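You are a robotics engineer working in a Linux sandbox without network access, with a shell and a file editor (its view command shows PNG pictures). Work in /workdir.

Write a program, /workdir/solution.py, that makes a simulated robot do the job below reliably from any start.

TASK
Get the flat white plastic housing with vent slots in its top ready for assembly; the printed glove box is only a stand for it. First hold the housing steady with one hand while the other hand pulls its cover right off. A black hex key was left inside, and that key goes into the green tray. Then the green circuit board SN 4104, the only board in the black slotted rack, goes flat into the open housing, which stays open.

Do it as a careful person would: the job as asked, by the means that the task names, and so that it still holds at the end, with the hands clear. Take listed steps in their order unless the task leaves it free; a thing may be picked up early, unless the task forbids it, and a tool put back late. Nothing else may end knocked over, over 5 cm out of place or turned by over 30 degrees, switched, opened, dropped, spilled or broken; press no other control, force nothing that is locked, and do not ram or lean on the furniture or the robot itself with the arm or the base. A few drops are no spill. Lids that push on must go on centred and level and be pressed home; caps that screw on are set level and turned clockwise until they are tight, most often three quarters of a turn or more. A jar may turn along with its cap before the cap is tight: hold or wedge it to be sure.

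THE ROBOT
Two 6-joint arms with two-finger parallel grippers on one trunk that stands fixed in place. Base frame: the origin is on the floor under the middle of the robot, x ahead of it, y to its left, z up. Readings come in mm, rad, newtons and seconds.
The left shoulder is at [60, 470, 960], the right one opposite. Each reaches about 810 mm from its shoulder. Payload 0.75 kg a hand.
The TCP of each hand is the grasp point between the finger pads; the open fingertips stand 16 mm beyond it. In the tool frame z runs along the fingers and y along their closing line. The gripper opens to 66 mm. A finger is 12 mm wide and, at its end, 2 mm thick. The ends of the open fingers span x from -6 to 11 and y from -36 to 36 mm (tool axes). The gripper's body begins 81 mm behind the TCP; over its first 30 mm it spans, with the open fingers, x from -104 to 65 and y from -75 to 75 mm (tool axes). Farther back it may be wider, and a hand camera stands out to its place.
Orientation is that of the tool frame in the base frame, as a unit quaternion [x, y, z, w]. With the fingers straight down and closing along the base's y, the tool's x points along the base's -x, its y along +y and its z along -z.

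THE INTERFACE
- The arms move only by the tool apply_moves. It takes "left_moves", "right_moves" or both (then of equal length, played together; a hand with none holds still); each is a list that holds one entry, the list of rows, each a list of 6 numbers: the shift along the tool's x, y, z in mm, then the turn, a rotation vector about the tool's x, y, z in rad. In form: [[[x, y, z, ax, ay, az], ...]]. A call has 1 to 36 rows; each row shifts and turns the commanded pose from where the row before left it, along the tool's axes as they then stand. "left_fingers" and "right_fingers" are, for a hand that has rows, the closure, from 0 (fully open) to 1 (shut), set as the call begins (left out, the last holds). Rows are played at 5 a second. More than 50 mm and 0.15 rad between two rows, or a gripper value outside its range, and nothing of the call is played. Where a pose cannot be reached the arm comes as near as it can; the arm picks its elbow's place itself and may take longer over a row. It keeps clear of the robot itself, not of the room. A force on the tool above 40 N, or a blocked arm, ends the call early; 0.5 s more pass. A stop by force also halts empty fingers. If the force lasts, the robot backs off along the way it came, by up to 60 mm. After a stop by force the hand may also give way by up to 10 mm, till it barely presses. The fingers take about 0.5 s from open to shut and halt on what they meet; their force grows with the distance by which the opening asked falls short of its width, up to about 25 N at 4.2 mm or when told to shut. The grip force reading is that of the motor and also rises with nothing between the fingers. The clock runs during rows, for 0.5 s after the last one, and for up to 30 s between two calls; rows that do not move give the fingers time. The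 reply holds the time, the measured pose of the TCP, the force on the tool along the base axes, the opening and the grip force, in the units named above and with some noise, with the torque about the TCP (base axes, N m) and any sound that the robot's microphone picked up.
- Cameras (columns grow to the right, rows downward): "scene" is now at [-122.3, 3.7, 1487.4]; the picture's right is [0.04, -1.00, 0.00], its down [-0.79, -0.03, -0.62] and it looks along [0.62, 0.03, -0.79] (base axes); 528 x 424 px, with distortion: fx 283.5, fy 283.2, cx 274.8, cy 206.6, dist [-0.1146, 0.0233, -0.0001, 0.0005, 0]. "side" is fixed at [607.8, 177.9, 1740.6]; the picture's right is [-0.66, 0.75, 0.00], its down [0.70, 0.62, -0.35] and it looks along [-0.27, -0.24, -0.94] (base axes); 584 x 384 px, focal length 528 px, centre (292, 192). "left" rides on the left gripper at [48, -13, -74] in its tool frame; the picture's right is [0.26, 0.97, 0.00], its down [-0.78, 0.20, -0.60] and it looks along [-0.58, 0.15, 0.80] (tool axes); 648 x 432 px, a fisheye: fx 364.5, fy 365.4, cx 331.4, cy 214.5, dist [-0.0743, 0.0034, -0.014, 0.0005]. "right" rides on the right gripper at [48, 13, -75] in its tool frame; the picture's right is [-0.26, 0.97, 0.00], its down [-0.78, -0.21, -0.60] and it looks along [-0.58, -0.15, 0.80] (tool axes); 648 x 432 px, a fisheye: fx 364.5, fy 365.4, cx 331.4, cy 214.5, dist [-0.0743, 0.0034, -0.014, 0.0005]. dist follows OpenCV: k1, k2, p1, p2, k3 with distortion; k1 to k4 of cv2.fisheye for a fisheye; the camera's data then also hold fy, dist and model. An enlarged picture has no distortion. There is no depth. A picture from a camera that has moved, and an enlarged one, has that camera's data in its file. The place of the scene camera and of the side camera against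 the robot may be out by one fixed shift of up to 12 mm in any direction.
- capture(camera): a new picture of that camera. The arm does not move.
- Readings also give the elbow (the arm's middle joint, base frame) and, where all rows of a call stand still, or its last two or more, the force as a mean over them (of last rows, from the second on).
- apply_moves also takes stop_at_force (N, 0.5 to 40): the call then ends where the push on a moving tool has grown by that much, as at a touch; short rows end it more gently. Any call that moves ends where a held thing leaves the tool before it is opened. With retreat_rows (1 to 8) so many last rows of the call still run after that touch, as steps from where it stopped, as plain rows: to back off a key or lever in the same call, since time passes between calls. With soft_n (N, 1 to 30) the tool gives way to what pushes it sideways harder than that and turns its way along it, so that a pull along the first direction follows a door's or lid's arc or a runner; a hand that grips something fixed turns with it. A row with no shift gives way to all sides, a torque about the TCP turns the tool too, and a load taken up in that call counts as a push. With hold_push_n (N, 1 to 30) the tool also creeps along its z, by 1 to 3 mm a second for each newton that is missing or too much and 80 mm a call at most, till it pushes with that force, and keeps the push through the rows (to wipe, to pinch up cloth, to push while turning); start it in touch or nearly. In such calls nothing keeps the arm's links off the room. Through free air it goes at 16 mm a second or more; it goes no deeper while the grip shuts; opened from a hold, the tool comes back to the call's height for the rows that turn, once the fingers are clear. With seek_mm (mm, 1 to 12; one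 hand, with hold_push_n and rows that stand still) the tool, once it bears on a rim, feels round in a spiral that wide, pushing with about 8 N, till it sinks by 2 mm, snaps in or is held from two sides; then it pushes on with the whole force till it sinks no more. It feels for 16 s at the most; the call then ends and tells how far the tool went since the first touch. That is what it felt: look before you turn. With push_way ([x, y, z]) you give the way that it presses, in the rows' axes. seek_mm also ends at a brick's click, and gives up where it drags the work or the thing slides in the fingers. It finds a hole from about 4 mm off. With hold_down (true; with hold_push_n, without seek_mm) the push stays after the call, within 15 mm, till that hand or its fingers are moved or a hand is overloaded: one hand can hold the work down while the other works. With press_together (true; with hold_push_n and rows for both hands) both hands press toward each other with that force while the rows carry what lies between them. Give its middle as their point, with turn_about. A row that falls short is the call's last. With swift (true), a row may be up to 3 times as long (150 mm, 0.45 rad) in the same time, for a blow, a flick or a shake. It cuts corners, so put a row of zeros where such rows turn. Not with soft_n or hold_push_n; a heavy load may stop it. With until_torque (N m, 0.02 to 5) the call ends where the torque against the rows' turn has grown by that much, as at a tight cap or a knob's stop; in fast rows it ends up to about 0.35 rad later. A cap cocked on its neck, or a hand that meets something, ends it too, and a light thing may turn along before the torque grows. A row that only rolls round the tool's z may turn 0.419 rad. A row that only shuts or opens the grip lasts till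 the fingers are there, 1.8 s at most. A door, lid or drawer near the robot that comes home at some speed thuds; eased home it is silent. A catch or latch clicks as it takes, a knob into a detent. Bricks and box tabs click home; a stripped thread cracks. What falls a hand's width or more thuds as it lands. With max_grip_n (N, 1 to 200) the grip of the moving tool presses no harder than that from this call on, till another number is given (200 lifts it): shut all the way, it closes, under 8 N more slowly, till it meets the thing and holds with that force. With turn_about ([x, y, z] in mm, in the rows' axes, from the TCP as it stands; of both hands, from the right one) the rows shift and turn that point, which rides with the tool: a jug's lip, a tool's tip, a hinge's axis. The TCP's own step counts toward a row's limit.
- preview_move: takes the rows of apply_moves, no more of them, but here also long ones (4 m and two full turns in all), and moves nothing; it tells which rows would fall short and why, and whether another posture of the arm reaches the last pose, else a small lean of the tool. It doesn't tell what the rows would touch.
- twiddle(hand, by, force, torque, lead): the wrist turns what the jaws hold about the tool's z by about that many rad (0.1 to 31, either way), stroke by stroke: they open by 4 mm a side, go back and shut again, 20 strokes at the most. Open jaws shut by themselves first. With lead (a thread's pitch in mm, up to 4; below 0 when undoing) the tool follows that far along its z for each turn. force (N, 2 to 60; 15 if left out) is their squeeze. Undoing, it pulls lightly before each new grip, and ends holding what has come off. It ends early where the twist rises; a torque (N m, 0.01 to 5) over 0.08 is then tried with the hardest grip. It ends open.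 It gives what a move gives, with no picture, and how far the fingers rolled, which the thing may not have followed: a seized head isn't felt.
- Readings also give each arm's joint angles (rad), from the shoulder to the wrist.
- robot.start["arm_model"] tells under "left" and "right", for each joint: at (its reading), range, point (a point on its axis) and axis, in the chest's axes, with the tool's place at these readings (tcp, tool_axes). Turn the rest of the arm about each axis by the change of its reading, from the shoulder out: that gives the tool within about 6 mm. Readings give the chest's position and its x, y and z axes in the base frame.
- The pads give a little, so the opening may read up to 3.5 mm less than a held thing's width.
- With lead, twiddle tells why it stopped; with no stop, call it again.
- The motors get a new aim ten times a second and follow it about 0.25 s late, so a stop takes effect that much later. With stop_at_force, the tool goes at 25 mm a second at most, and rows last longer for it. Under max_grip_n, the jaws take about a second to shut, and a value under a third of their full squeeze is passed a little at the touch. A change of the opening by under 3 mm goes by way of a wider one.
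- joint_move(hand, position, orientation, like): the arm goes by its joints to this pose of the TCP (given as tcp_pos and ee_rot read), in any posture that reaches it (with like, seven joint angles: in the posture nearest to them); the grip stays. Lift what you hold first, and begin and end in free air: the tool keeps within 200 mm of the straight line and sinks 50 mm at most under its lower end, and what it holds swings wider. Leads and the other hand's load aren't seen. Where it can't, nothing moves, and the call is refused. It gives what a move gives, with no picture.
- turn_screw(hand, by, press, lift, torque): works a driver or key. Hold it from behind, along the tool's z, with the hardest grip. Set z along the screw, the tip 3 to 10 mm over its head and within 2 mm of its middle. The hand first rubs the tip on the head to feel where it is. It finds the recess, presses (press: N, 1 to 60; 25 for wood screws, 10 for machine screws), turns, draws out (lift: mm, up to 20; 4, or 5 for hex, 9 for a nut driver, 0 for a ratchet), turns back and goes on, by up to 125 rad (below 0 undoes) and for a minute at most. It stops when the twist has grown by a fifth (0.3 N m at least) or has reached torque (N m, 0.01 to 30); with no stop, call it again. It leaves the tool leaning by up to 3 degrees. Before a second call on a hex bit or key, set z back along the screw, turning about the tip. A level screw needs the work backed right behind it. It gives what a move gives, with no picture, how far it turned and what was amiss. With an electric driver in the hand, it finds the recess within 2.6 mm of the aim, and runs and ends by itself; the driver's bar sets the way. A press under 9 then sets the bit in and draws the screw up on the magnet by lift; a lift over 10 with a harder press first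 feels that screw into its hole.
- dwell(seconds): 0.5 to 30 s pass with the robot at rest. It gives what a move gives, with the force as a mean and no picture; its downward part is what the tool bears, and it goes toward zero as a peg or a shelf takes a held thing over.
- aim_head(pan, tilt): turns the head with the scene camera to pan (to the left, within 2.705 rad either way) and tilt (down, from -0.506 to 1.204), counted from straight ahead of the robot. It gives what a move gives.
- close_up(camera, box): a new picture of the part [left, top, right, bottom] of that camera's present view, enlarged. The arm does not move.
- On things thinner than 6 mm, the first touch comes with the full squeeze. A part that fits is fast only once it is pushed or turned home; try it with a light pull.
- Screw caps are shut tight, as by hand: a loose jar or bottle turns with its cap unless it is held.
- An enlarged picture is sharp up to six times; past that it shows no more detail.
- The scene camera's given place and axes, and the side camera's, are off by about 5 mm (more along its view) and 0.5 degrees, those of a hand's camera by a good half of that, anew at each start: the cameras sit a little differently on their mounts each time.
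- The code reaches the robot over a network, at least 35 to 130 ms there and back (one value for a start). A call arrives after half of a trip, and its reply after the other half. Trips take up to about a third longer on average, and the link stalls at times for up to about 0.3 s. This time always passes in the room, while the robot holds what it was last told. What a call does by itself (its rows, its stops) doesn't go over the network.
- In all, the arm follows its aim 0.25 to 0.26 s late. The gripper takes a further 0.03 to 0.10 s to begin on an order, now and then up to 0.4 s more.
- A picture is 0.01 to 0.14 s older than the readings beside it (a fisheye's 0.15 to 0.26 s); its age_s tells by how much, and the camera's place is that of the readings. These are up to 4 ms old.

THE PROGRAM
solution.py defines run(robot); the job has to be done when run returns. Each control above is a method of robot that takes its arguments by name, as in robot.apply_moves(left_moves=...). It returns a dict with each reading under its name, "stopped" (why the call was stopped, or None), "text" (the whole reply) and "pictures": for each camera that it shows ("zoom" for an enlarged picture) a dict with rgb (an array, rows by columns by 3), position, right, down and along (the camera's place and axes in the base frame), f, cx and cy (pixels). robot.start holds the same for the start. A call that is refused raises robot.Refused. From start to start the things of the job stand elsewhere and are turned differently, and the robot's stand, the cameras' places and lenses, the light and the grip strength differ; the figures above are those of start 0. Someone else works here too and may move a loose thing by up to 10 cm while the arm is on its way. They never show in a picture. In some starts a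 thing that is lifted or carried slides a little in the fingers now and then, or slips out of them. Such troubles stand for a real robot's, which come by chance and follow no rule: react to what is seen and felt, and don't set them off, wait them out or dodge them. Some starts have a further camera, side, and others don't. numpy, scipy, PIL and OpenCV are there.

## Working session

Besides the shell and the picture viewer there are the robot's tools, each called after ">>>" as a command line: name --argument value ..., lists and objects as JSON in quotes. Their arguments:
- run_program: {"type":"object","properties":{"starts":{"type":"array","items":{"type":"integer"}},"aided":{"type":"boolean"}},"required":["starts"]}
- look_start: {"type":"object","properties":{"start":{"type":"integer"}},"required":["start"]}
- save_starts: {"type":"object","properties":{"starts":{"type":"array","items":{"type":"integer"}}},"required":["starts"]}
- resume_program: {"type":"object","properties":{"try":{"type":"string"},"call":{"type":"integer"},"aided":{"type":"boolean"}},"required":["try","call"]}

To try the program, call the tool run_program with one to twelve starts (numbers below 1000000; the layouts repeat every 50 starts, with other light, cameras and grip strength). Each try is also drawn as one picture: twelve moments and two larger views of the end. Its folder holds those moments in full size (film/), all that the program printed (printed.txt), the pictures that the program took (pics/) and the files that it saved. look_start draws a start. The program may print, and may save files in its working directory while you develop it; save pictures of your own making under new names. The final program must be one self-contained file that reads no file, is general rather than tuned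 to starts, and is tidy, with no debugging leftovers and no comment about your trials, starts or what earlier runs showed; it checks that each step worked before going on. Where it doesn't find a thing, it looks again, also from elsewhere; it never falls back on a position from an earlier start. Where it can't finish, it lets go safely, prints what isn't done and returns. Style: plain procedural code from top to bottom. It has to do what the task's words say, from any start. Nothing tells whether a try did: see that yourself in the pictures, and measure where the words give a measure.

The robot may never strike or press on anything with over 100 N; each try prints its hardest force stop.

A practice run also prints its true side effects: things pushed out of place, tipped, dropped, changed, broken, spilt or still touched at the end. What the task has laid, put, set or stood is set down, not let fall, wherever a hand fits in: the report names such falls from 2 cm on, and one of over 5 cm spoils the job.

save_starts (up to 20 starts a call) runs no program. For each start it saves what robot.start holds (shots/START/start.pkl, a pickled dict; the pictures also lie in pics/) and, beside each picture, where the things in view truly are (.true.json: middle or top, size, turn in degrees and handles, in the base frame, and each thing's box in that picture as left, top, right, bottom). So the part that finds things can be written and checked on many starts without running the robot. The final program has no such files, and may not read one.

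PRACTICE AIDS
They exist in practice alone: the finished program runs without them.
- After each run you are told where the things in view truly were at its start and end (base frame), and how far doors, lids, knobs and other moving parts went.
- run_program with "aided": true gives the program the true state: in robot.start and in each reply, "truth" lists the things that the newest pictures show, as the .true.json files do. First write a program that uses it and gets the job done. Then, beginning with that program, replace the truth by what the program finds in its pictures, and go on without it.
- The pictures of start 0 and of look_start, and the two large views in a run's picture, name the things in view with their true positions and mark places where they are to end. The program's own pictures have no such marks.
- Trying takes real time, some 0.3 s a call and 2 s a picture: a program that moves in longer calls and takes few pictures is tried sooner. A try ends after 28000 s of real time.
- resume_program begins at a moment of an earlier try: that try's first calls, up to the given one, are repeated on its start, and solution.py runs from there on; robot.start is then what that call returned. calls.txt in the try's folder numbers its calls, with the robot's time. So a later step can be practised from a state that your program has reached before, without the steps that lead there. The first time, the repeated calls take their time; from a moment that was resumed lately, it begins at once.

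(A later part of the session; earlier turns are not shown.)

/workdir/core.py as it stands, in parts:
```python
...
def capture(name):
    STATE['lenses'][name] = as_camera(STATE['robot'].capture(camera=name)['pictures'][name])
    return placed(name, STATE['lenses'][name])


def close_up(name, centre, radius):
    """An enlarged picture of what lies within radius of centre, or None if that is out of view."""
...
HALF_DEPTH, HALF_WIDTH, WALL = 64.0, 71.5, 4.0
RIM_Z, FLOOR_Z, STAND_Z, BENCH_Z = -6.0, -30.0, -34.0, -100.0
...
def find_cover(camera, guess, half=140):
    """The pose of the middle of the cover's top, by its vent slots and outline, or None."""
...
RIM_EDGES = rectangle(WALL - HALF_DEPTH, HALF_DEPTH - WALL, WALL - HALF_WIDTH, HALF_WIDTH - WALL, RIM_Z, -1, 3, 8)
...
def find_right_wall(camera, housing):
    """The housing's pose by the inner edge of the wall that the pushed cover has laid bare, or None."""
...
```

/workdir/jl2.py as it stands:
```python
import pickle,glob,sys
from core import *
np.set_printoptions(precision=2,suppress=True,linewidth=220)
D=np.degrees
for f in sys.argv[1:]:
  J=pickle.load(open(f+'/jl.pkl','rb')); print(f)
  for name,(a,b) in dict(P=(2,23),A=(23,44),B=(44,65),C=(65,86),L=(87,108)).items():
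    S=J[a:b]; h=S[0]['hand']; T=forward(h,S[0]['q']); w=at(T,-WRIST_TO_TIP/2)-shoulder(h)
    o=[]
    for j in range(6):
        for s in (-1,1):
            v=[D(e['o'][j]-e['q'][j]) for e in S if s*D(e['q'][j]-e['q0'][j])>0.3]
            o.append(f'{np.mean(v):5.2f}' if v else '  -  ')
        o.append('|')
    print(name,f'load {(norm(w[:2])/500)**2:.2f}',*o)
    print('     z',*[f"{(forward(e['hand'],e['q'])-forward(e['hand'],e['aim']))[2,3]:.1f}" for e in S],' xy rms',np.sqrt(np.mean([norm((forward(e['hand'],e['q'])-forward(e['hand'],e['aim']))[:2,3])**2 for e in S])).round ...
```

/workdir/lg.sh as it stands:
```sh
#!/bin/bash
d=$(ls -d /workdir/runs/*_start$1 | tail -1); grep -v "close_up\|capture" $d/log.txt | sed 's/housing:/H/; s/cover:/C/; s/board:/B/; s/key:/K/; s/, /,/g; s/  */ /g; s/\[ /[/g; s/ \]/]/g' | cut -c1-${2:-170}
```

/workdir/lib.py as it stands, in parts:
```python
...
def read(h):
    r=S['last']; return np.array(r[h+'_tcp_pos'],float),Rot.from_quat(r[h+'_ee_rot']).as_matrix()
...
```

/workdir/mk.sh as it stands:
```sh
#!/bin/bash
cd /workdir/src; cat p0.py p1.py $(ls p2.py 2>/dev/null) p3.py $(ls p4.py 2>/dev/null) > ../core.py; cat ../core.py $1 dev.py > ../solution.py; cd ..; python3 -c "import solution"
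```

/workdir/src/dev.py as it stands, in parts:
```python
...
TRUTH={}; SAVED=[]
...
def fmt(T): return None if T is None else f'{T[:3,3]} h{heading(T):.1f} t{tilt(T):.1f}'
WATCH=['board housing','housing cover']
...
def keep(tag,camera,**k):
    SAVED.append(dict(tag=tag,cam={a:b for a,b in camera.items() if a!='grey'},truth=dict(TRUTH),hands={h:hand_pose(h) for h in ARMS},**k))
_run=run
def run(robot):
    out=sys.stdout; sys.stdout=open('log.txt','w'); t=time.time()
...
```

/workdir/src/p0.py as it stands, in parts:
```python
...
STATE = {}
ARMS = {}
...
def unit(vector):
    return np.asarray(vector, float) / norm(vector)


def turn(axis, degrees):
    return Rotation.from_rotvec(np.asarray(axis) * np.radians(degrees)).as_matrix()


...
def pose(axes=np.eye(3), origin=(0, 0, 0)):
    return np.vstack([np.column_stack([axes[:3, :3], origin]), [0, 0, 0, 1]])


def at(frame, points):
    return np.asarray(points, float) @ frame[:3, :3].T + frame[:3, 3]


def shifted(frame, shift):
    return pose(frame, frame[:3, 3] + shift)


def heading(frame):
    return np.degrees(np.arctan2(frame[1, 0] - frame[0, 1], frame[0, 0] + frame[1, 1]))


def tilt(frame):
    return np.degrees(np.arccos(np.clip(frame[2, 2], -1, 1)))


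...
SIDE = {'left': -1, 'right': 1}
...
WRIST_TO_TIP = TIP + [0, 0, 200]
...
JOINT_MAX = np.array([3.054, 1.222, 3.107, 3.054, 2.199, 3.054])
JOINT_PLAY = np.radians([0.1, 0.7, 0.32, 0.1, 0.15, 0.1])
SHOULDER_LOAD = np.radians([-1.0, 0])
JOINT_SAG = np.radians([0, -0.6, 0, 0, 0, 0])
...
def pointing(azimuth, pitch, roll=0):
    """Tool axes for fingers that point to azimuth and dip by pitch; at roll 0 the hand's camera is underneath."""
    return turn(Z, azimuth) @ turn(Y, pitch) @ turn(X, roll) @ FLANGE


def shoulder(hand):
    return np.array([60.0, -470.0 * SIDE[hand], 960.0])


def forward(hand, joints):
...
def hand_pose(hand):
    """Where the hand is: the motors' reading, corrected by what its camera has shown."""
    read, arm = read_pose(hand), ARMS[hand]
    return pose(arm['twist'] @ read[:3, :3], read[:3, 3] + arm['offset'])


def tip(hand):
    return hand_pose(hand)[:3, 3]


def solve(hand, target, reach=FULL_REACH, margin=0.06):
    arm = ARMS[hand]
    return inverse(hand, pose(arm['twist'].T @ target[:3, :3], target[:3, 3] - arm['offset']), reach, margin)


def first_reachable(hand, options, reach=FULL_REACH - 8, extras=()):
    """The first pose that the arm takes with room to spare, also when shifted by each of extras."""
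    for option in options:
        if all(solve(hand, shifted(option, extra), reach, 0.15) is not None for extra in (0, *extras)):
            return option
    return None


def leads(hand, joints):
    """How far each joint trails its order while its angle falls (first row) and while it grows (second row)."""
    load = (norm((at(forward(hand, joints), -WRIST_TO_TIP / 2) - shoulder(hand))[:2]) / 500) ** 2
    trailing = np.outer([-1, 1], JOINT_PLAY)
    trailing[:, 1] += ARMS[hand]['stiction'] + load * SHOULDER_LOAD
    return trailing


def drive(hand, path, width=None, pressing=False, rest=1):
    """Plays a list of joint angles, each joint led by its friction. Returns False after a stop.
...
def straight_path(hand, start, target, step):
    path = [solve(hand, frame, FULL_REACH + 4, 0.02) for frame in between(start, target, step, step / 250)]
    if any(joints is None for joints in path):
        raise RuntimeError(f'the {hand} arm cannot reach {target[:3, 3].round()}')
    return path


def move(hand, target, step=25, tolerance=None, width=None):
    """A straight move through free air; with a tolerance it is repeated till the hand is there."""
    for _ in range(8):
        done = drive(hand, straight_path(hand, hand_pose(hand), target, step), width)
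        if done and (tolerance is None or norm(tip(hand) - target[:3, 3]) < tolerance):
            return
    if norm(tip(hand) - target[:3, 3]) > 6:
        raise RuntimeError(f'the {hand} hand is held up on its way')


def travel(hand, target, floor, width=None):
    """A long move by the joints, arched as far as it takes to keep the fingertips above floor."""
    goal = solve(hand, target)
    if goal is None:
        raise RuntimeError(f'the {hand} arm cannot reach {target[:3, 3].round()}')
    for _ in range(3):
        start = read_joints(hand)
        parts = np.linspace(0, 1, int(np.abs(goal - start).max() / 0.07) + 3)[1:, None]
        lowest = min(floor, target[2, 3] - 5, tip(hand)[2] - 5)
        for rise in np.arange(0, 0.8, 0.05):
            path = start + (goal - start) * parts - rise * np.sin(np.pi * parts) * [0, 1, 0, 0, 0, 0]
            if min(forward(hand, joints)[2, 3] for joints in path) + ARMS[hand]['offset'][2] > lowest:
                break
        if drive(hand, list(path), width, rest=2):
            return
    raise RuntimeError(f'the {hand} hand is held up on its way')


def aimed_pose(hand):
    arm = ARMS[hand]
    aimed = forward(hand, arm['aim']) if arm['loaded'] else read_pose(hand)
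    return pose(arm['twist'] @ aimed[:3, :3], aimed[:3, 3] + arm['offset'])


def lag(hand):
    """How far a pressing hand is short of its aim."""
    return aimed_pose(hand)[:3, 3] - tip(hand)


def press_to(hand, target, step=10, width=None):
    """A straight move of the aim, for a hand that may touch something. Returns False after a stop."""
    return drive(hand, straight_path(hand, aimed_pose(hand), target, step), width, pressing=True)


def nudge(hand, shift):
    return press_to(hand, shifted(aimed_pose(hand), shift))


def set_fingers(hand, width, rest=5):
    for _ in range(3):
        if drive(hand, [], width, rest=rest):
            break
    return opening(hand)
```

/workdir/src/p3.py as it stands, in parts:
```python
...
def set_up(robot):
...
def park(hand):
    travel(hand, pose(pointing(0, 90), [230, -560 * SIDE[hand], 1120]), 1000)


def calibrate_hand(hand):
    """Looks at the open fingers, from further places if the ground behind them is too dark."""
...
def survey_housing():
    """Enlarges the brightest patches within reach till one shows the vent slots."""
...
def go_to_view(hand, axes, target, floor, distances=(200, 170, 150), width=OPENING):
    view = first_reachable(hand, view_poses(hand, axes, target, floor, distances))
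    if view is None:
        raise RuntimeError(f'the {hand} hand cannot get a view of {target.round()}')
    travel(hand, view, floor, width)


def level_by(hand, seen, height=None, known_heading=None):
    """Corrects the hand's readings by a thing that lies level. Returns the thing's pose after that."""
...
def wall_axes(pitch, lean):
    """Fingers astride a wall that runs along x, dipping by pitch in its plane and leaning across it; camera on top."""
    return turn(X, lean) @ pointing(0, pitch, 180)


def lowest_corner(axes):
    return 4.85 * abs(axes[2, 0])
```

>>> run_program --starts '[3,2,39]' --aided true

```text
start 3: the program ran to its end; ended at 162 s after 109 calls; force stops 0; side effects: none; picture: runs/020_start3/film.png
truly, at the start (base frame, mm): board housing middle [440.0, 8.0, 880.0], turned -90.0 degrees; green pass tray top [439.0, 261.0, 804.0], turned -46.0 degrees; circuit board middle [458.0, -262.0, 868.0], turned -90.0 degrees; near housing well top [440.0, 8.0, 870.0], turned -90.0 degrees; housing cover middle [440.0, 8.0, 897.0], turned -90.0 degrees; box of nitrile gloves middle [440.0, 8.0, 833.0], turned -90.0 degrees; board rack middle [440.0, -262.0, 830.0], turned -90.0 degrees; pass tray middle [439.0, 261.0, 812.0], turned -46.0 degrees; parts tray middle [632.0, 38.0, 811.0], turned -90.0 degrees; firmware button middle [635.0, -295.0, 833.0], slid to -0.0 (shut 0.0, open 4.0); radio module middle [632.0, 133.0, 819.0], turned -2.0 degrees
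truly, at the end (base frame, mm): board housing middle [440.0, 8.0, 880.0], turned -90.0 degrees; green pass tray top [439.0, 261.0, 804.0], turned -46.0 degrees; circuit board middle [458.0, -262.0, 868.0], turned -90.0 degrees; near housing well top [440.0, 8.0, 870.0], turned -90.0 degrees; housing cover middle [440.0, 8.0, 897.0], turned -90.0 degrees; box of nitrile gloves middle [440.0, 8.0, 833.0], turned -90.0 degrees; pass tray middle [439.0, 261.0, 812.0], turned -46.0 degrees; radio module middle [632.0, 133.0, 819.0], turned -2.0 degrees; parts tray middle [632.0, 38.0, 811.0], turned -90.0 degrees; board rack middle [440.0, -262.0, 830.0], turned -90.0 degrees; shuttle switch middle [703.0, 400.0, 886.0], turned to -25.0 degrees (shut -25.0, open 25.0); belt stop button middle [640.0, 460.0, 868.0], slid to -0.0 (shut 0.0, open 4.0)
truly, parts that move: firmware button slides from 0 (shut) to 4 (open) mm: -0 at the start, -0 to -0 on the way, -0 at the end; shuttle switch turns from -25 (shut) to 25 (open) degrees: -25 at the start, -25 to -25 on the way, -25 at the end; test button slides from 0 (shut) to 4 (open) mm: -0 at the start, -0 to -0 on the way, -0 at the end; belt stop button slides from 0 (shut) to 4 (open) mm: -0 at the start, -0 to -0 on the way, -0 at the end; reset button slides from 0 (shut) to 4 (open) mm: -0 at the start, -0 to -0 on the way, -0 at the end

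start 2: the program ran to its end; ended at 159 s after 109 calls; force stops 0; side effects: none; picture: runs/020_start2/film.png
truly, at the start (base frame, mm): board housing middle [440.0, -6.0, 880.0], turned -90.0 degrees; green pass tray top [375.0, 289.0, 804.0], turned 171.0 degrees; circuit board middle [458.0, -276.0, 868.0], turned -90.0 degrees; near housing well top [440.0, -6.0, 870.0], turned -90.0 degrees; housing cover middle [440.0, -6.0, 897.0], turned -90.0 degrees; box of nitrile gloves middle [440.0, -6.0, 833.0], turned -90.0 degrees; board rack middle [440.0, -276.0, 830.0], turned -90.0 degrees; pass tray middle [375.0, 289.0, 812.0], turned 171.0 degrees; radio module middle [632.0, 119.0, 819.0], turned -2.0 degrees; parts tray middle [632.0, 24.0, 811.0], turned -90.0 degrees; firmware button middle [635.0, -295.0, 833.0], slid to -0.0 (shut 0.0, open 4.0); belt direction switch middle [628.0, 400.0, 886.0], turned to -25.0 degrees (shut -25.0, open 25.0)
truly, at the end (base frame, mm): board housing middle [440.0, -6.0, 880.0], turned -90.0 degrees; green pass tray top [375.0, 289.0, 804.0], turned 171.0 degrees; circuit board middle [458.0, -276.0, 868.0], turned -90.0 degrees; near housing well top [440.0, -6.0, 870.0], turned -90.0 degrees; housing cover middle [440.0, -6.0, 897.0], turned -90.0 degrees; box of nitrile gloves middle [440.0, -6.0, 833.0], turned -90.0 degrees; radio module middle [632.0, 119.0, 819.0], turned -2.0 degrees; pass tray middle [375.0, 289.0, 812.0], turned 171.0 degrees; parts tray middle [632.0, 24.0, 811.0], turned -90.0 degrees; belt direction switch middle [628.0, 400.0, 886.0], turned to -25.0 degrees (shut -25.0, open 25.0); board rack middle [440.0, -276.0, 830.0], turned -90.0 degrees;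 shuttle switch middle [703.0, 400.0, 886.0], turned to -25.0 degrees (shut -25.0, open 25.0); belt stop button middle [640.0, 460.0, 868.0], slid to -0.0 (shut 0.0, open 4.0)
truly, parts that move: firmware button slides from 0 (shut) to 4 (open) mm: -0 at the start, -0 to -0 on the way, -0 at the end; belt direction switch turns from -25 (shut) to 25 (open) degrees: -25 at the start, -25 to -25 on the way, -25 at the end; shuttle switch turns from -25 (shut) to 25 (open) degrees: -25 at the start, -25 to -25 on the way, -25 at the end; test button slides from 0 (shut) to 4 (open) mm: -0 at the start, -0 to -0 on the way, -0 at the end; lid a lever turns from -25 (shut) to 25 (open) degrees: 25 at the start, 25 to 25 on the way, 25 at the end; belt stop button slides from 0 (shut) to 4 (open) mm: -0 at the start, -0 to -0 on the way, -0 at the end; reset button slides from 0 (shut) to 4 (open) mm: -0 at the start, -0 to -0 on the way, -0 at the end

start 39: the program ran to its end; ended at 167 s after 109 calls; force stops 0; side effects: none; picture: runs/020_start39/film.png
truly, at the start (base frame, mm): board housing middle [390.0, -53.0, 880.0], turned -90.0 degrees; green pass tray top [341.0, 250.0, 804.0], turned 141.0 degrees; circuit board middle [408.0, -323.0, 868.0], turned -90.0 degrees; near housing well top [390.0, -53.0, 870.0], turned -90.0 degrees; housing cover middle [390.0, -53.0, 897.0], turned -90.0 degrees; box of nitrile gloves middle [390.0, -53.0, 833.0], turned -90.0 degrees; board rack middle [390.0, -323.0, 830.0], turned -90.0 degrees; pass tray middle [341.0, 250.0, 812.0], turned 141.0 degrees; radio module middle [582.0, 72.0, 819.0], turned -2.0 degrees; parts tray middle [582.0, -23.0, 811.0], turned -90.0 degrees;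 firmware button middle [585.0, -345.0, 833.0], slid to -0.0 (shut 0.0, open 4.0); belt direction switch middle [578.0, 350.0, 886.0], turned to -25.0 degrees (shut -25.0, open 25.0)
truly, at the end (base frame, mm): board housing middle [390.0, -53.0, 880.0], turned -90.0 degrees; green pass tray top [341.0, 250.0, 804.0], turned 141.0 degrees; circuit board middle [408.0, -323.0, 868.0], turned -90.0 degrees; near housing well top [390.0, -53.0, 870.0], turned -90.0 degrees; housing cover middle [390.0, -53.0, 897.0], turned -90.0 degrees; radio module middle [582.0, 72.0, 819.0], turned -2.0 degrees; box of nitrile gloves middle [390.0, -53.0, 833.0], turned -90.0 degrees; parts tray middle [582.0, -23.0, 811.0], turned -90.0 degrees; pass tray middle [341.0, 250.0, 812.0], turned 141.0 degrees; belt direction switch middle [578.0, 350.0, 886.0], turned to -25.0 degrees (shut -25.0, open 25.0); shuttle switch middle [653.0, 350.0, 886.0], turned to -25.0 degrees (shut -25.0, open 25.0); belt stop button middle [590.0, 410.0, 868.0], slid to -0.0 (shut 0.0, open 4.0); reset button middle [662.0, 410.0, 868.0], slid to -0.0 (shut 0.0, open 4.0); belt start button middle [590.0, 465.0, 868.0], slid to -0.0 (shut 0.0, open 4.0); board rack middle [390.0, -323.0, 830.0], turned -90.0 degrees; radio module middle [865.0, 30.0, 915.0], turned -84.0 degrees
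truly, parts that move: firmware button slides from 0 (shut) to 4 (open) mm: -0 at the start, -0 to -0 on the way, -0 at the end; belt direction switch turns from -25 (shut) to 25 (open) degrees: -25 at the start, -25 to -25 on the way, -25 at the end; main switch turns from 0 (shut) to 90 (open) degrees: 90 at the start, 90 to 90 on the way, 90 at the end; test button slides from 0 (shut) to 4 (open) mm: -0 at the start, -0 to -0 on the way, -0 at the end; shuttle switch turns from -25 (shut) to 25 (open) degrees: -25 at the start, -25 to -25 on the way, -25 at the end; belt stop button slides from 0 (shut) to 4 (open) mm: -0 at the start, -0 to -0 on the way, -0 at the end; reset button slides from 0 (shut) to 4 (open) mm: -0 at the start, -0 to -0 on the way, -0 at the end; belt start button slides from 0 (shut) to 4 (open) mm: -0 at the start, -0 to -0 on the way, -0 at the end
```

```bash
cd /workdir && python3 jl2.py runs/020*
```

```text
runs/020_start2
P load 0.15  0.11  0.56 | -0.95  0.35 | -0.63  0.05 |   -     -   | -0.09  0.31 |  0.11  0.54 |
     z -1.8 -0.3 -2.2 -1.8 -1.7 -2.4 -2.0 -0.1 0.1 0.2 0.1 -1.6 -0.6 -1.4 -1.2 3.4 -0.3 0.3 0.4 -0.8 -1.2  xy rms 1.3
A load 1.04 -0.14  0.11 | -2.50  0.03 | -0.21  0.52 | -0.22  0.05 | -0.43 -0.12 |  0.15  0.06 |
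     z -0.8 -0.5 -0.3 -0.9 0.2 1.5 1.1 0.8 0.9 -2.9 0.1 -4.2 -1.4 0.4 0.0 -0.5 -0.1 2.1 0.1 2.2 0.7  xy rms 1.2
B load 1.39 -0.18  0.08 | -2.84 -0.23 |  0.00  0.45 | -0.14 -0.03 | -0.54 -0.43 |  0.06  0.12 |
     z -1.2 -0.5 -0.3 -2.0 -0.3 -1.1 -0.9 0.9 -0.0 -0.8 -0.2 1.0 0.1 -1.0 -1.2 0.7 0.5 -1.2 0.8 -0.4 0.7  xy rms 1.1
C load 0.63 -0.34 -0.05 | -2.06  0.07 | -0.21  0.50 |   -   -0.12 | -0.17  0.01 | -0.37 -0.03 |
     z -0.3 1.7 1.2 1.1 0.9 -0.2 -0.1 0.5 0.7 0.1 -0.1 -0.8 -0.7 -0.4 -0.9 0.5 0.3 0.1 0.0 -0.2 0.6  xy rms 1.7
L load 0.93 -0.13  0.22 | -2.21  0.05 | -0.60  0.52 | -0.16  0.23 | -0.19  0.09 | -0.26  0.28 |
     z -8.6 -5.2 -2.9 -4.6 0.9 1.2 1.0 -1.7 -1.5 -0.1 0.4 -0.0 -0.1 1.7 -0.5 0.0 0.1 -1.7 -1.4 -2.6 -2.0  xy rms 1.4
runs/020_start3
P load 0.15  0.40  0.69 | -0.85  0.48 | -0.85  0.07 |   -     -   | -0.23  0.46 |  0.33  0.83 |
     z -0.1 0.5 -0.9 -2.6 -1.2 -1.7 -1.8 -1.2 -1.3 -0.1 -0.3 -1.1 -0.3 -1.8 -1.3 2.2 -0.6 -1.7 -1.5 -0.5 -0.4  xy rms 1.5
A load 1.05 -0.17  0.07 | -2.44 -0.09 | -0.09  0.43 | -0.11  0.25 | -0.27 -0.07 | -0.14  0.27 |
     z 0.6 -0.5 -0.8 1.8 1.2 -0.1 0.0 0.2 0.1 -1.3 1.1 -0.4 -0.4 2.0 -0.0 0.4 0.4 -0.4 -0.4 -0.5 -0.9  xy rms 0.9
B load 1.39 -0.18  0.03 | -2.77 -0.24 |  0.11  0.54 | -0.06  0.15 | -0.41 -0.21 | -0.00  0.19 |
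     z 0.0 1.3 1.0 -0.4 -0.7 1.0 -0.5 0.6 -1.3 -1.8 -1.9 0.7 0.7 -0.7 -0.9 0.8 0.8 0.9 0.3 1.3 1.1  xy rms 1.0
C load 0.63 -0.20  0.15 | -1.79  0.28 | -0.52  0.19 |   -   -0.05 |  0.02  0.45 | -0.34  0.00 |
     z 0.2 2.1 0.9 -0.6 -0.6 -0.0 -0.3 -1.0 -0.5 0.2 0.3 -1.2 0.0 0.1 -0.2 0.8 1.3 2.1 -0.6 0.0 0.0  xy rms 1.0
L load 0.94 -0.11  0.24 | -2.23  0.07 | -0.49  0.30 | -0.20  0.03 | -0.14 -0.00 | -0.09  0.24 |
     z -5.7 -3.4 -3.2 -2.7 -2.3 1.6 -2.4 -1.9 0.2 -0.8 -0.6 0.5 0.6 -0.0 0.4 1.3 0.1 0.1 0.6 -0.3 0.0  xy rms 0.9
runs/020_start39
P load 0.15  0.16  0.50 | -0.85  0.26 | -0.88  0.04 |   -     -   | -0.13  0.38 |  0.04  0.27 |
     z -1.2 -0.4 -2.7 -3.1 -0.8 -2.4 -1.4 -0.1 -0.1 0.1 0.3 -1.6 -1.4 -1.3 -1.0 1.4 -1.4 -1.3 -1.1 -0.6 -0.5  xy rms 1.7
A load 1.05 -0.20  0.20 | -2.26 -0.23 | -0.30  0.51 | -0.39 -0.27 | -0.29  0.06 | -0.08  0.12 |
     z -1.8 -0.3 -0.3 -1.5 -0.3 1.4 -0.2 -1.4 -1.2 -1.0 0.7 -0.6 -0.4 -2.0 0.2 1.7 0.0 -0.9 -0.9 -2.2 -1.8  xy rms 1.5
B load 1.39 -0.27  0.18 | -2.58 -0.30 | -0.28  0.34 | -0.17  0.03 | -0.46 -0.20 | -0.24  0.18 |
     z -2.0 0.2 -0.9 -2.5 -1.7 -0.4 1.1 -0.3 -0.8 -3.4 1.0 -0.3 -0.1 -2.4 -2.2 1.1 -2.5 -0.1 1.4 -0.2 -0.3  xy rms 1.6
C load 0.63 -0.19  0.26 | -1.90 -0.07 | -0.47  0.41 |   -   -0.19 | -0.43  0.05 | -0.09  0.29 |
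     z -0.4 1.2 0.7 0.2 0.3 0.8 0.5 -0.2 -0.2 -0.4 -0.2 -1.0 -0.6 -0.5 0.1 -0.6 0.4 -1.3 -1.1 -1.5 -1.3  xy rms 1.4
L load 0.93 -0.12  0.14 | -1.89  0.10 | -0.53  0.24 | -0.09  0.07 | -0.27 -0.03 |  0.15  0.17 |
     z -6.4 -2.1 1.2 -2.1 -0.9 -0.7 -0.5 -2.4 -0.2 -3.2 -2.0 0.6 -1.3 -0.2 -0.2 -0.0 -0.9 0.6 1.1 0.1 -0.4  xy rms 1.5
```

```bash
cd /workdir && python3 - <<'E'
s=open('src/p0.py').read()
s=s.replace('''    load = (norm((at(forward(hand, joints), -WRIST_TO_TIP / 2) - shoulder(hand))[:2]) / 500) ** 2
    trailing = np.outer([-1, 1], JOINT_PLAY)
    trailing[:, 1] += ARMS[hand]['stiction'] + load * SHOULDER_LOAD
    return trailing
''','''    lever = norm((at(forward(hand, joints), -WRIST_TO_TIP / 2) - shoulder(hand))[:2])
    trailing = JOINT_PLAY.copy()
    trailing[:, 1] += ARMS[hand]['stiction'] + lever * SHOULDER_LOAD
    return trailing
''')
s=s.replace('''JOINT_PLAY = np.radians([0.1, 0.7, 0.32, 0.1, 0.15, 0.1])
SHOULDER_LOAD = np.radians([-1.0, 0])''','''JOINT_PLAY = np.radians([[-0.15, 0, -0.32, -0.12, -0.25, -0.1], [0.15, 0.68, 0.36, 0.08, 0.05, 0.12]])
SHOULDER_LOAD = np.radians([-2.3, -0.76]) / 500''')
old=s[s.index('def move('):s.index('def travel')]
new='''def move(hand, target, step=25, tolerance=np.inf, width=None):
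    """A straight move through free air, repeated till the hand is within tolerance (one for all axes, or three)."""
    for _ in range(7):
        done = drive(hand, straight_path(hand, hand_pose(hand), target, step), width)
        if done and np.all(np.abs(tip(hand) - target[:3, 3]) < tolerance):
            return
    if norm(tip(hand) - target[:3, 3]) > 8:
        raise RuntimeError(f'the {hand} hand is held up on its way')


'''
s=s.replace(old,new)
open('src/p0.py','w').write(s)
s=open('src/dev.py').read()
s=s.replace("_run=run\n",'''def _wrap(name):
    f=globals()[name]
    def g(camera,*a,**k):
        r=f(camera,*a,**k)
        if camera is not None:
            T=r if isinstance(r,np.ndarray) and r.shape==(4,4) else None
            print('  ',len(SAVED),name,fmt(T) if T is not None else r); keep(name,camera,seen=T,args=a,result=r)
        return r
    globals()[name]=g
for _n in [n for n in list(globals()) if n.startswith('find_') and n not in ('find_slot_ends',)]: _wrap(_n)
_run=run
''')
open('src/dev.py','w').write(s)
E
cat > src/p4.py <<'E'


# ---------------------------------------------------------------- taking the cover off

BRACE_AXES = pointing(-90, 33, 180)
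SLIDE = 20


def look_at_cover(hand, axes, guess, known_heading=None):
    """The cover's pose as the hand sees it with these axes. Looks till the correction to the hand is small."""
    cover, radius = None, 110
    for _ in range(5):
        go_to_view(hand, axes, at(guess, [10, 0, 0]), guess[2, 3] + 45)
        seen = find_cover(close_up(hand, guess[:3, 3], radius), guess, radius + 30)
        if seen is None:
            radius = 220
            continue
        cover = level_by(hand, seen, STATE.get('top'), known_heading)
        STATE['top'] = cover[2, 3]
        if radius == 110 and tilt(inv(cover) @ seen) < 1 and norm(cover[:2, 3] - guess[:2, 3]) < 25:
            break
        guess, radius, known_heading = cover, 110, None
    if cover is None:
        raise RuntimeError(f'the {hand} camera does not find the cover')
    return cover


def brace(housing):
    """Sets both left fingertips against the housing's left wall, under the cover. Returns their place."""
    target = housing @ pose(BRACE_AXES, [0, HALF_WIDTH + 3, STAND_Z + 7.5])
    move('left', shifted(target, [0, 18, 22]), width=56)
    move('left', shifted(target, [0, 8, 1]), 10, 2.5)
    move('left', target, 5, [3, 1.5, 1.5])
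    return target[:3, 3]


def push_axes(housing):
    options = [housing @ pose(wall_axes(pitch, lean), [0, -HALF_WIDTH - 10, 0])
               for lean in (0, 8, 16, 24, 32) for pitch in (80, 70, 60, 50, 45)]
    for reach in (535, 555, 580):
        option = first_reachable('right', options, reach, [25 * Y])
        if option is not None:
            return option[:3, :3]
    raise RuntimeError('the housing is out of reach')


def push_cover(housing, axes, braced, height, width=12):
    """Pushes the cover's right edge with a fingertip, height above the rim. Tells whether the fingertip got on."""
    side = axes[:, 1] * np.sign(axes[1, 1])
    touch = pose(axes, at(housing, [0, -HALF_WIDTH, RIM_Z + height + lowest_corner(axes)]) - side * (width / 2 + 2.5))
    move('right', shifted(touch, [0, -16, 25]), width=width)
    move('right', shifted(touch, [0, -12, 0]), 8, [4, 3, 1.5])
    move('right', shifted(touch, [0, -3, 0]), 4, [3, 2, 0.9])
    outward = unit((touch[:3, 3] - shoulder('right')) * [1, 1, 0])
    yielding = unit(Y - 0.7 * outward * outward[1])
    for _ in range(16):
        advance = tip('right') - touch[:3, 3]
        if advance[1] > 9 or lag('right')[1] > 22:
            break
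        nudge('right', 2.5 * yielding - X * np.clip(0.6 * advance[0], -1.5, 1.5))
        given = (tip('left') - braced) * [1, 1, 0]
        if norm(given) > 1.2:
            nudge('left', np.clip(-0.7 * given, -2, 2))
    got_on = (tip('right') - touch[:3, 3])[1] > 9
    move('left', pose(aimed_pose('left'), braced), 5)
    if got_on:
        move('right', shifted(touch, [0, SLIDE, 0]), 3)
    move('right', shifted(hand_pose('right'), [0, -4, 0]))
    move('right', shifted(hand_pose('right'), [0, -3, 50]))
    return got_on


def wall_grip(housing, depth):
    options = [housing @ pose(wall_axes(pitch, lean), [-25, WALL / 2 - HALF_WIDTH, RIM_Z - depth])
               for lean, pitch in ((0, 80), (0, 70), (0, 60), (3, 60), (4, 52), (5, 45), (5, 40))]
    for reach in (550, 570, 590):
        grip = first_reachable('right', options, reach, [25 * Z])
        if grip is not None:
            return shifted(grip, Z * lowest_corner(grip))
    raise RuntimeError("the housing's wall is out of reach")


def loosen_cover(housing):
    """Unlatches the cover against the left hand and slides it aside. Returns the housing as the right hand sees it."""
    height, known_heading = 2.5, heading(housing)
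    for _ in range(5):
        seen_left = look_at_cover('left', housing[:3, :3] @ BRACE_AXES, housing, known_heading)
        braced = brace(seen_left)
        axes = push_axes(seen_left)
        housing = look_at_cover('right', axes, seen_left, known_heading)
        known_heading = None
        got_on = push_cover(housing, axes, braced, height)
        cover = look_at_cover('right', wall_grip(housing, 13), shifted(housing, Y * SLIDE * got_on))
        bare = find_right_wall(close_up('right', housing[:3, 3], 110), housing)
        if bare is not None and (inv(bare) @ cover)[1, 3] > 10:
            return bare, cover
        height += -2 if got_on else 2
        move('left', shifted(hand_pose('left'), [0, 20, 20]))
        park('right')
    raise RuntimeError('the cover does not come loose')


def hold_housing(housing):
    grip = wall_grip(housing, 13)
    move('right', shifted(grip, Z * 40), width=12)
    move('right', shifted(grip, Z * 23), 8, [4, 1.2, 3])
    move('right', grip, 5)
    return 0.3 < set_fingers('right', 0) < WALL + 3
E
cat > src/exp.py <<'E'


def run(robot):
    set_up(robot)
    for hand in SIDE: calibrate_hand(hand)
    housing=survey_housing(); keep('scene',capture('scene'))
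    h3,cover=loosen_cover(housing); top=STATE['top']
    print('held',hold_housing(h3)); keep('pinched',close_up('scene',h3[:3,3],150))
    move('left',shifted(hand_pose('left'),[0,38,4]),10)
    move('left',shifted(hand_pose('left'),[0,10,70]))
    cl=look_at_cover('left',BRACE_AXES,cover)
    slide=(inv(h3)@cover)[1,3]; depth=slide-4; print('slide',slide)
    pinch=first_reachable('left',(cl@pose(pointing(-90+a,8,r),[0,HALF_WIDTH-depth,-3]) for a in (0,10,-10,20) for r in (90,-90)),580,[Y*50+Z*50])
    move('left',shifted(hand_pose('left'),[0,80,10]))
    travel('left',shifted(pinch,[0,depth+30,50]),top+30,width=30)
    move('left',shifted(pinch,[0,depth+12,0]),12,2)
    move('left',pinch,6,1.5)
    keep('pre',close_up('scene',h3[:3,3]+Y*100,220))
    set_fingers('left',0)
    move('left',shifted(pinch,[0,25,8]),5)
    move('left',shifted(pinch,[0,60,45]),8)
    move('left',shifted(pinch,[0,150,55]),15)
    keep('off',close_up('scene',h3[:3,3]+Y*100,220))
    spot=np.array([housing[0,3]+10,TRUTH['pass tray']['centre'][1]+210,top+BENCH_Z])
    roll=90 if abs((pinch[:3,:3]-pointing(-90,8,90))).max()<1 else -90
    L=2*HALF_WIDTH-depth
    def lay(az,theta,pitch,w,back=0):
        axes=pointing(az,pitch,roll); up=axes[:,1]*np.sign(axes[2,1]); way=turn(Z,az)@X
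        return pose(axes,spot+way*(HALF_WIDTH-L*np.cos(np.radians(theta))-back)+Z*(L*np.sin(np.radians(theta))+2)+up*w/2)
    az=next(a for a in (-90,-75,-60,-45) if all(solve('left',p,580,0.15) is not None for p in (shifted(lay(a,32,32,3),Z*80),lay(a,0,50,60,35))))
    print('az',az,'roll',roll)
    travel('left',pose(pointing(az,15,roll),lay(az,32,32,3)[:3,3]+Z*90),top+50)
    robot.aim_head(pan=0.6,tilt=0.85); capture('scene')
    move('left',shifted(lay(az,32,32,3),Z*25),15,3)
    move('left',lay(az,32,32,3),5)
    keep('down',close_up('scene',spot,220))
    for w in (14,30,60): set_fingers('left',w,2)
    press_to('left',lay(az,12,42,60),6)
    press_to('left',lay(az,1,50,60,6),5)
    keep('down',close_up('scene',spot,220))
    press_to('left',lay(az,0.5,50,60,35),4)
    move('left',shifted(hand_pose('left'),Z*120))
    keep('down',close_up('scene',spot,220))
    robot.aim_head(pan=0.0,tilt=0.85); capture('scene')
    gaxes=hand_pose('right')[:3,:3]
    set_fingers('right',12); move('right',shifted(hand_pose('right'),Z*50),10)
    go_to_view('right',gaxes,at(h3,[0,0,-20]),top+45); keep('open',close_up('right',at(h3,[0,0,-20]),110),guess=h3,E=RIM_EDGES)
    park('right')
    WATCH.append('hex key')
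    for ax in (pointing(-60,60,180),pointing(-90,45,180),pointing(-50,70,0)):
        go_to_view('left',ax,at(h3,[0,0,-20]),top+45); keep('open',close_up('left',at(h3,[0,0,-20]),110),guess=h3,E=RIM_EDGES)
    keep('open',close_up('left',at(h3,[0,0,-28]),50)); park('left'); keep('open',close_up('scene',h3[:3,3],120))
    print(TRUTH.get('hex key'))
E
./mk.sh exp.py
```

```text
(no output)
```

>>> run_program --starts '[3]' --aided true

```text
start 3: the program ran to its end; ended at 64 s after 44 calls; force stops 0; side effects: housing/cap is still touched; picture: runs/021_start3/film.png
truly, at the start (base frame, mm): board housing middle [440.0, 8.0, 880.0], turned -90.0 degrees; green pass tray top [439.0, 261.0, 804.0], turned -46.0 degrees; circuit board middle [458.0, -262.0, 868.0], turned -90.0 degrees; near housing well top [440.0, 8.0, 870.0], turned -90.0 degrees; housing cover middle [440.0, 8.0, 897.0], turned -90.0 degrees; box of nitrile gloves middle [440.0, 8.0, 833.0], turned -90.0 degrees; board rack middle [440.0, -262.0, 830.0], turned -90.0 degrees; pass tray middle [439.0, 261.0, 812.0], turned -46.0 degrees; parts tray middle [632.0, 38.0, 811.0], turned -90.0 degrees; firmware button middle [635.0, -295.0, 833.0], slid to -0.0 (shut 0.0, open 4.0); radio module middle [632.0, 133.0, 819.0], turned -2.0 degrees
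truly, at the end (base frame, mm): board housing middle [438.0, 5.0, 880.0], turned -90.0 degrees; hex key middle [471.0, 3.0, 872.0], turned -89.0 degrees; green pass tray top [439.0, 261.0, 804.0], turned -46.0 degrees; circuit board middle [458.0, -262.0, 868.0], turned -90.0 degrees; near housing well top [438.0, 5.0, 870.0], turned -90.0 degrees; housing cover middle [440.0, 25.0, 897.0], turned -90.0 degrees; box of nitrile gloves middle [440.0, 8.0, 833.0], turned -90.0 degrees; pass tray middle [439.0, 261.0, 812.0], turned -46.0 degrees; radio module middle [632.0, 133.0, 819.0], turned -2.0 degrees; parts tray middle [632.0, 38.0, 811.0], turned -90.0 degrees; board rack middle [440.0, -262.0, 830.0], turned -90.0 degrees; firmware button middle [635.0, -295.0, 833.0], slid to -0.0 (shut 0.0, open 4.0); belt direction switch middle [628.0, 400.0, 886.0], turned to -25.0 degrees (shut -25.0, open 25.0); shuttle switch middle [703.0, 400.0, 886.0], turned to -25.0 degrees (shut -25.0, open 25.0); belt stop button middle [640.0, 460.0, 868.0], slid to -0.0 (shut 0.0, open 4.0)
truly, parts that move: firmware button slides from 0 (shut) to 4 (open) mm: -0 at the start, -0 to -0 on the way, -0 at the end; belt direction switch turns from -25 (shut) to 25 (open) degrees: -25 at the start, -25 to -25 on the way, -25 at the end; shuttle switch turns from -25 (shut) to 25 (open) degrees: -25 at the start, -25 to -25 on the way, -25 at the end; belt stop button slides from 0 (shut) to 4 (open) mm: -0 at the start, -0 to -0 on the way, -0 at the end; reset button slides from 0 (shut) to 4 (open) mm: -0 at the start, -0 to -0 on the way, -0 at the end; belt start button slides from 0 (shut) to 4 (open) mm: -0 at the start, -0 to -0 on the way, -0 at the end
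 np.tan(np.radians(aside - 7 * SIDE[hand])), 1])
            ~~~~~^~~~~~~~~~~~~~~~~~~~~~~~~~~~~~~~~~~~~~~~~~~~~~~~~~~~~~~~~~~~~~~~~~~~~~~~~~~~~~~~~~~
ValueError: matmul: Input operand 1 has a mismatch in its core dimension 0, with gufunc signature (n?,k),(k,m?)->(n?,m?) (size 3 is different from 4)
```

```bash
cd /workdir && ./lg.sh 3 150 | tail -n +8
```

```text
#13 25s l n29 [462.5 75.3 975.] lag[-0.4 -0.5 -1.4] d474 F16 op66.1/0 H[440,8,880]/-90/0 C[440,8,897]/-90/0 
 2 find_cover [438.9 7.7 902.2] h0.4 t1.0
#15 27s l n4 [439.9 99.9 898.7] lag[-0.4 0.2 -1.1] d427 F6 op56.1/0 H[440,8,880]/-90/0 C[440,8,897]/-90/0 
#16 29s l n3 [440.2 90.1 876.9] lag[-0.6 -0. -0.2] d430 F15 op56.1/0 H[440,8,880]/-90/0 C[440,8,897]/-90/0 
#17 30s l n2 [438.5 82.2 875.5] lag[1.1 -0.1 0.2] d432 F14 op56.1/0 H[440,8,880]/-90/0 C[440,8,897]/-90/0 
#18 36s r n24 [409.9 -2.3 998.3] lag[1.8 1. -1.8] d572 F13 op66.0/0 H[440,7,880]/-90/0 C[440,7,897]/-90/0 
 3 find_cover [444. 7. 904.2] h1.2 t3.3
#20 38s r n2 [412.5 2.3 996.5] lag[0.8 -0.7 -0.1] d576 F28 op66.0/0 H[440,7,880]/-90/0 C[440,7,897]/-90/0 
 4 find_cover [440.6 10.1 902.2] h-0.3 t0.2
#22 40s r n5 [440.8 -85.4 930.2] lag[-0.3 -0.7 -4.1] d495 F22 op12.0/0 H[440,7,880]/-90/0 C[440,7,897]/-90/0 
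#23 41s r n4 [440.9 -82.3 902.9] lag[-0.4 0.2 -1.8] d489 F7 op12.0/0 H[440,7,880]/-90/0 C[440,7,897]/-90/0 
#24 42s r n1 [441. -81.4 901.2] lag[-0.5 -0.8 -0.1] d490 F18 op12.0/0 H[440,7,880]/-90/0 C[440,7,897]/-90/0 
#25 44s r n3 [440.6 -72.1 901.1] lag[-0.1 -1. -0.] d497 F19 op12.0/0 H[440,7,880]/-90/0 C[440,7,897]/-90/0 
#26 45s rP n1 [439.9 -70.1 901.1] lag[-0.5 0.1 0.] d499 F18 op11.7/0 H[441,7,880]/-90/0 C[441,7,897]/-90/0 
#27 46s lP n1 [440.2 81.6 877.7] lag[-0.3 0.1 -3.] d433 F18 op56.1/0 H[441,7,880]/-90/0 C[441,7,897]/-90/0 
#28 47s rP n1 [439.7 -68.3 901.6] lag[-1.2 0.6 -0.5] d500 F18 op11.7/0 H[440,8,880]/-90/0 C[440,8,897]/-90/0 
#29 48s rP n1 [439.6 -67.4 901.8] lag[-1.8 1.8 -0.7] d501 F21 op11.6/0 H[441,9,880]/-90/0 C[441,9,897]/-90/0 
#30 49s lP n1 [440.6 83. 877.9] lag[-1.4 -1.9 -3.2] d433 F16 op56.1/0 H[441,9,880]/-90/0 C[441,9,897]/-90/0 
#31 50s rP n1 [439.7 -67. 901.8] lag[-2.6 3.6 -0.7] d502 F19 op11.9/0 H[441,9,880]/-90/0 C[441,9,897]/-90/0 
#32 51s lP n1 [440.6 83.1 878.] lag[-2.2 -2.7 -3.3] d432 F11 op56.2/0 H[441,9,880]/-90/0 C[441,9,897]/-90/0 
#33 52s rP n1 [439.9 -66.8 901.7] lag[-3.6 5.6 -0.6] d502 F23 op11.6/0 H[441,9,880]/-90/0 C[441,9,897]/-90/0 
#34 53s lP n1 [440.6 83.2 878.] lag[-2.9 -3.5 -3.3] d432 F13 op56.2/0 H[441,9,880]/-90/0 C[441,9,897]/-90/0 
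#35 54s rP n1 [440.5 -66.5 901.6] lag[-5. 7.5 -0.5] d504 F24 op11.2/0 H[441,9,880]/-90/0 C[441,9,897]/-90/0 
#36 55s lP n1 [440.9 83.4 877.9] lag[-4. -4.6 -3.1] d432 F14 op56.2/0 H[441,9,880]/-90/0 C[441,9,897]/-90/0 
#37 56s rP n1 [440.7 -66.1 901.6] lag[-6.5 9.3 -0.5] d505 F25 op11.1/0 H[441,9,880]/-90/0 C[441,9,897]/-90/0 
#38 57s lP n1 [440.7 83.6 877.9] lag[-4.6 -5.8 -3.1] d431 F15 op56.2/0 H[441,10,880]/-90/0 C[441,10,897]/-90/0 
#39 58s rP n1 [440.9 -65.7 901.8] lag[-8. 11.1 -0.6] d506 F27 op10.9/0 H[441,10,880]/-90/0 C[441,10,897]/-90/0 
#40 59s lP n1 [437.2 79.1 878.7] lag[-2. -2.4 -4.] d431 F13 op56.2/0 H[438,5,880]/-90/0 C[436,18,897]/-90/0 heard: pop 
#41 60s l n1 [438.7 81.6 874.1] lag[0.9 0.5 1.6] d432 F16 op55.8/0 H[438,5,880]/-90/0 C[435,19,897]/-91/0 
#42 62s r n4 [441.1 -51. 902.3] lag[-0.6 0.9 -1.2] d516 F22 op11.9/0 H[438,5,880]/-90/0 C[440,25,897]/-90/0 
#43 62s r n1 [441.4 -54.1 905.1] lag[-0.2 -0.9 -2.8] d514 F24 op12.0/0 H[438,5,880]/-90/0 C[440,25,897]/-90/0 
#44 64s r n3 [441.7 -57.3 955.7] lag[-0.3 0.2 -0.6] d525 F10 op12.0/0 H[438,5,880]/-90/0 C[440,25,897]/-90/0 
Traceback (most recent call last):
 File "solution.py",line 781,in run
 try: _run(Spy(robot))
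 ~~~~^^^^^^^^^^^^
 File "solution.py",line 691,in run
 h3,cover=loosen_cover(housing); top=STATE['top']
 ~~~~~~~~~~~~^^^^^^^^^
 File "solution.py",line 669,in loosen_cover
 cover = look_at_cover('right',wall_grip(housing,13),shifted(housing,Y * SLIDE * got_on))
 File "solution.py",line 589,in look_at_cover
 go_to_view(hand,axes,at(guess,[10,0,0]),guess[2,3] + 45)
 ~~~~~~~~~~^^^^^^^^^^^^^^^^^^^^^^^^^^^^^^^^^^^^^^^^^^^^^^^^^^^^^
 File "solution.py",line 552,in go_to_view
 view = first_reachable(hand,view_poses(hand,axes,target,floor,distances))
 File "solution.py",line 146,in first_reachable
 for option in options:
 ^^^^^^^
 File "solution.py",line 545,in view_poses
 sight = axes @ unit([-np.tan(np.radians(ahead)),np.tan(np.radians(aside - 7 * SIDE[hand])),1])
 ~~~~~^~~~~~~~~~~~~~~~~~~~~~~~~~~~~~~~~~~~~~~~~~~~~~~~~~~~~~~~~~~~~~~~~~~~~~~~~~~~~~~~~~~
ValueError: matmul: Input operand 1 has a mismatch in its core dimension 0,with gufunc signature (n?,k),(k,m?)->(n?,m?) (size 3 is different from 4)
real time 62.38840937614441
```

```bash
cd /workdir && sed -i "s/look_at_cover('right', wall_grip(housing, 13), /look_at_cover('right', wall_grip(housing, 13)[:3, :3], /" src/p4.py && ./mk.sh exp.py
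```

```text
(no output)
```

>>> run_program --starts '[3]' --aided true

```text
start 3: the program ran to its end; ended at 156 s after 97 calls; force stops 0; side effects: none; picture: runs/022_start3/film.png
truly, at the start (base frame, mm): board housing middle [440.0, 8.0, 880.0], turned -90.0 degrees; green pass tray top [439.0, 261.0, 804.0], turned -46.0 degrees; circuit board middle [458.0, -262.0, 868.0], turned -90.0 degrees; near housing well top [440.0, 8.0, 870.0], turned -90.0 degrees; housing cover middle [440.0, 8.0, 897.0], turned -90.0 degrees; box of nitrile gloves middle [440.0, 8.0, 833.0], turned -90.0 degrees; board rack middle [440.0, -262.0, 830.0], turned -90.0 degrees; pass tray middle [439.0, 261.0, 812.0], turned -46.0 degrees; parts tray middle [632.0, 38.0, 811.0], turned -90.0 degrees; firmware button middle [635.0, -295.0, 833.0], slid to -0.0 (shut 0.0, open 4.0); radio module middle [632.0, 133.0, 819.0], turned -2.0 degrees
truly, at the end (base frame, mm): board housing middle [442.0, 3.0, 880.0], turned -91.0 degrees; hex key middle [474.0, 2.0, 872.0], turned -95.0 degrees; green pass tray top [439.0, 261.0, 804.0], turned -46.0 degrees; circuit board middle [458.0, -262.0, 868.0], turned -90.0 degrees; near housing well top [442.0, 3.0, 870.0], turned -91.0 degrees; housing cover middle [451.0, 458.0, 803.0], turned -92.0 degrees
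truly, parts that move: firmware button slides from 0 (shut) to 4 (open) mm: -0 at the start, -0 to -0 on the way, -0 at the end; belt direction switch turns from -25 (shut) to 25 (open) degrees: -25 at the start, -25 to -25 on the way, -25 at the end; shuttle switch turns from -25 (shut) to 25 (open) degrees: -25 at the start, -25 to -25 on the way, -25 at the end; belt stop button slides from 0 (shut) to 4 (open) mm: -0 at the start, -0 to -0 on the way, -0 at the end; reset button slides from 0 (shut) to 4 (open) mm: -0 at the start, -0 to -0 on the way, -0 at the end; belt start button slides from 0 (shut) to 4 (open) mm: -0 at the start, -0 to -0 on the way, -0 at the end; main switch turns from 0 (shut) to 90 (open) degrees: 90 at the start, 90 to 90 on the way, 90 at the end; belt speed dial turns from 0 (shut) to 180 (open) degrees: 90 at the start, 90 to 90 on the way, 90 at the end
```

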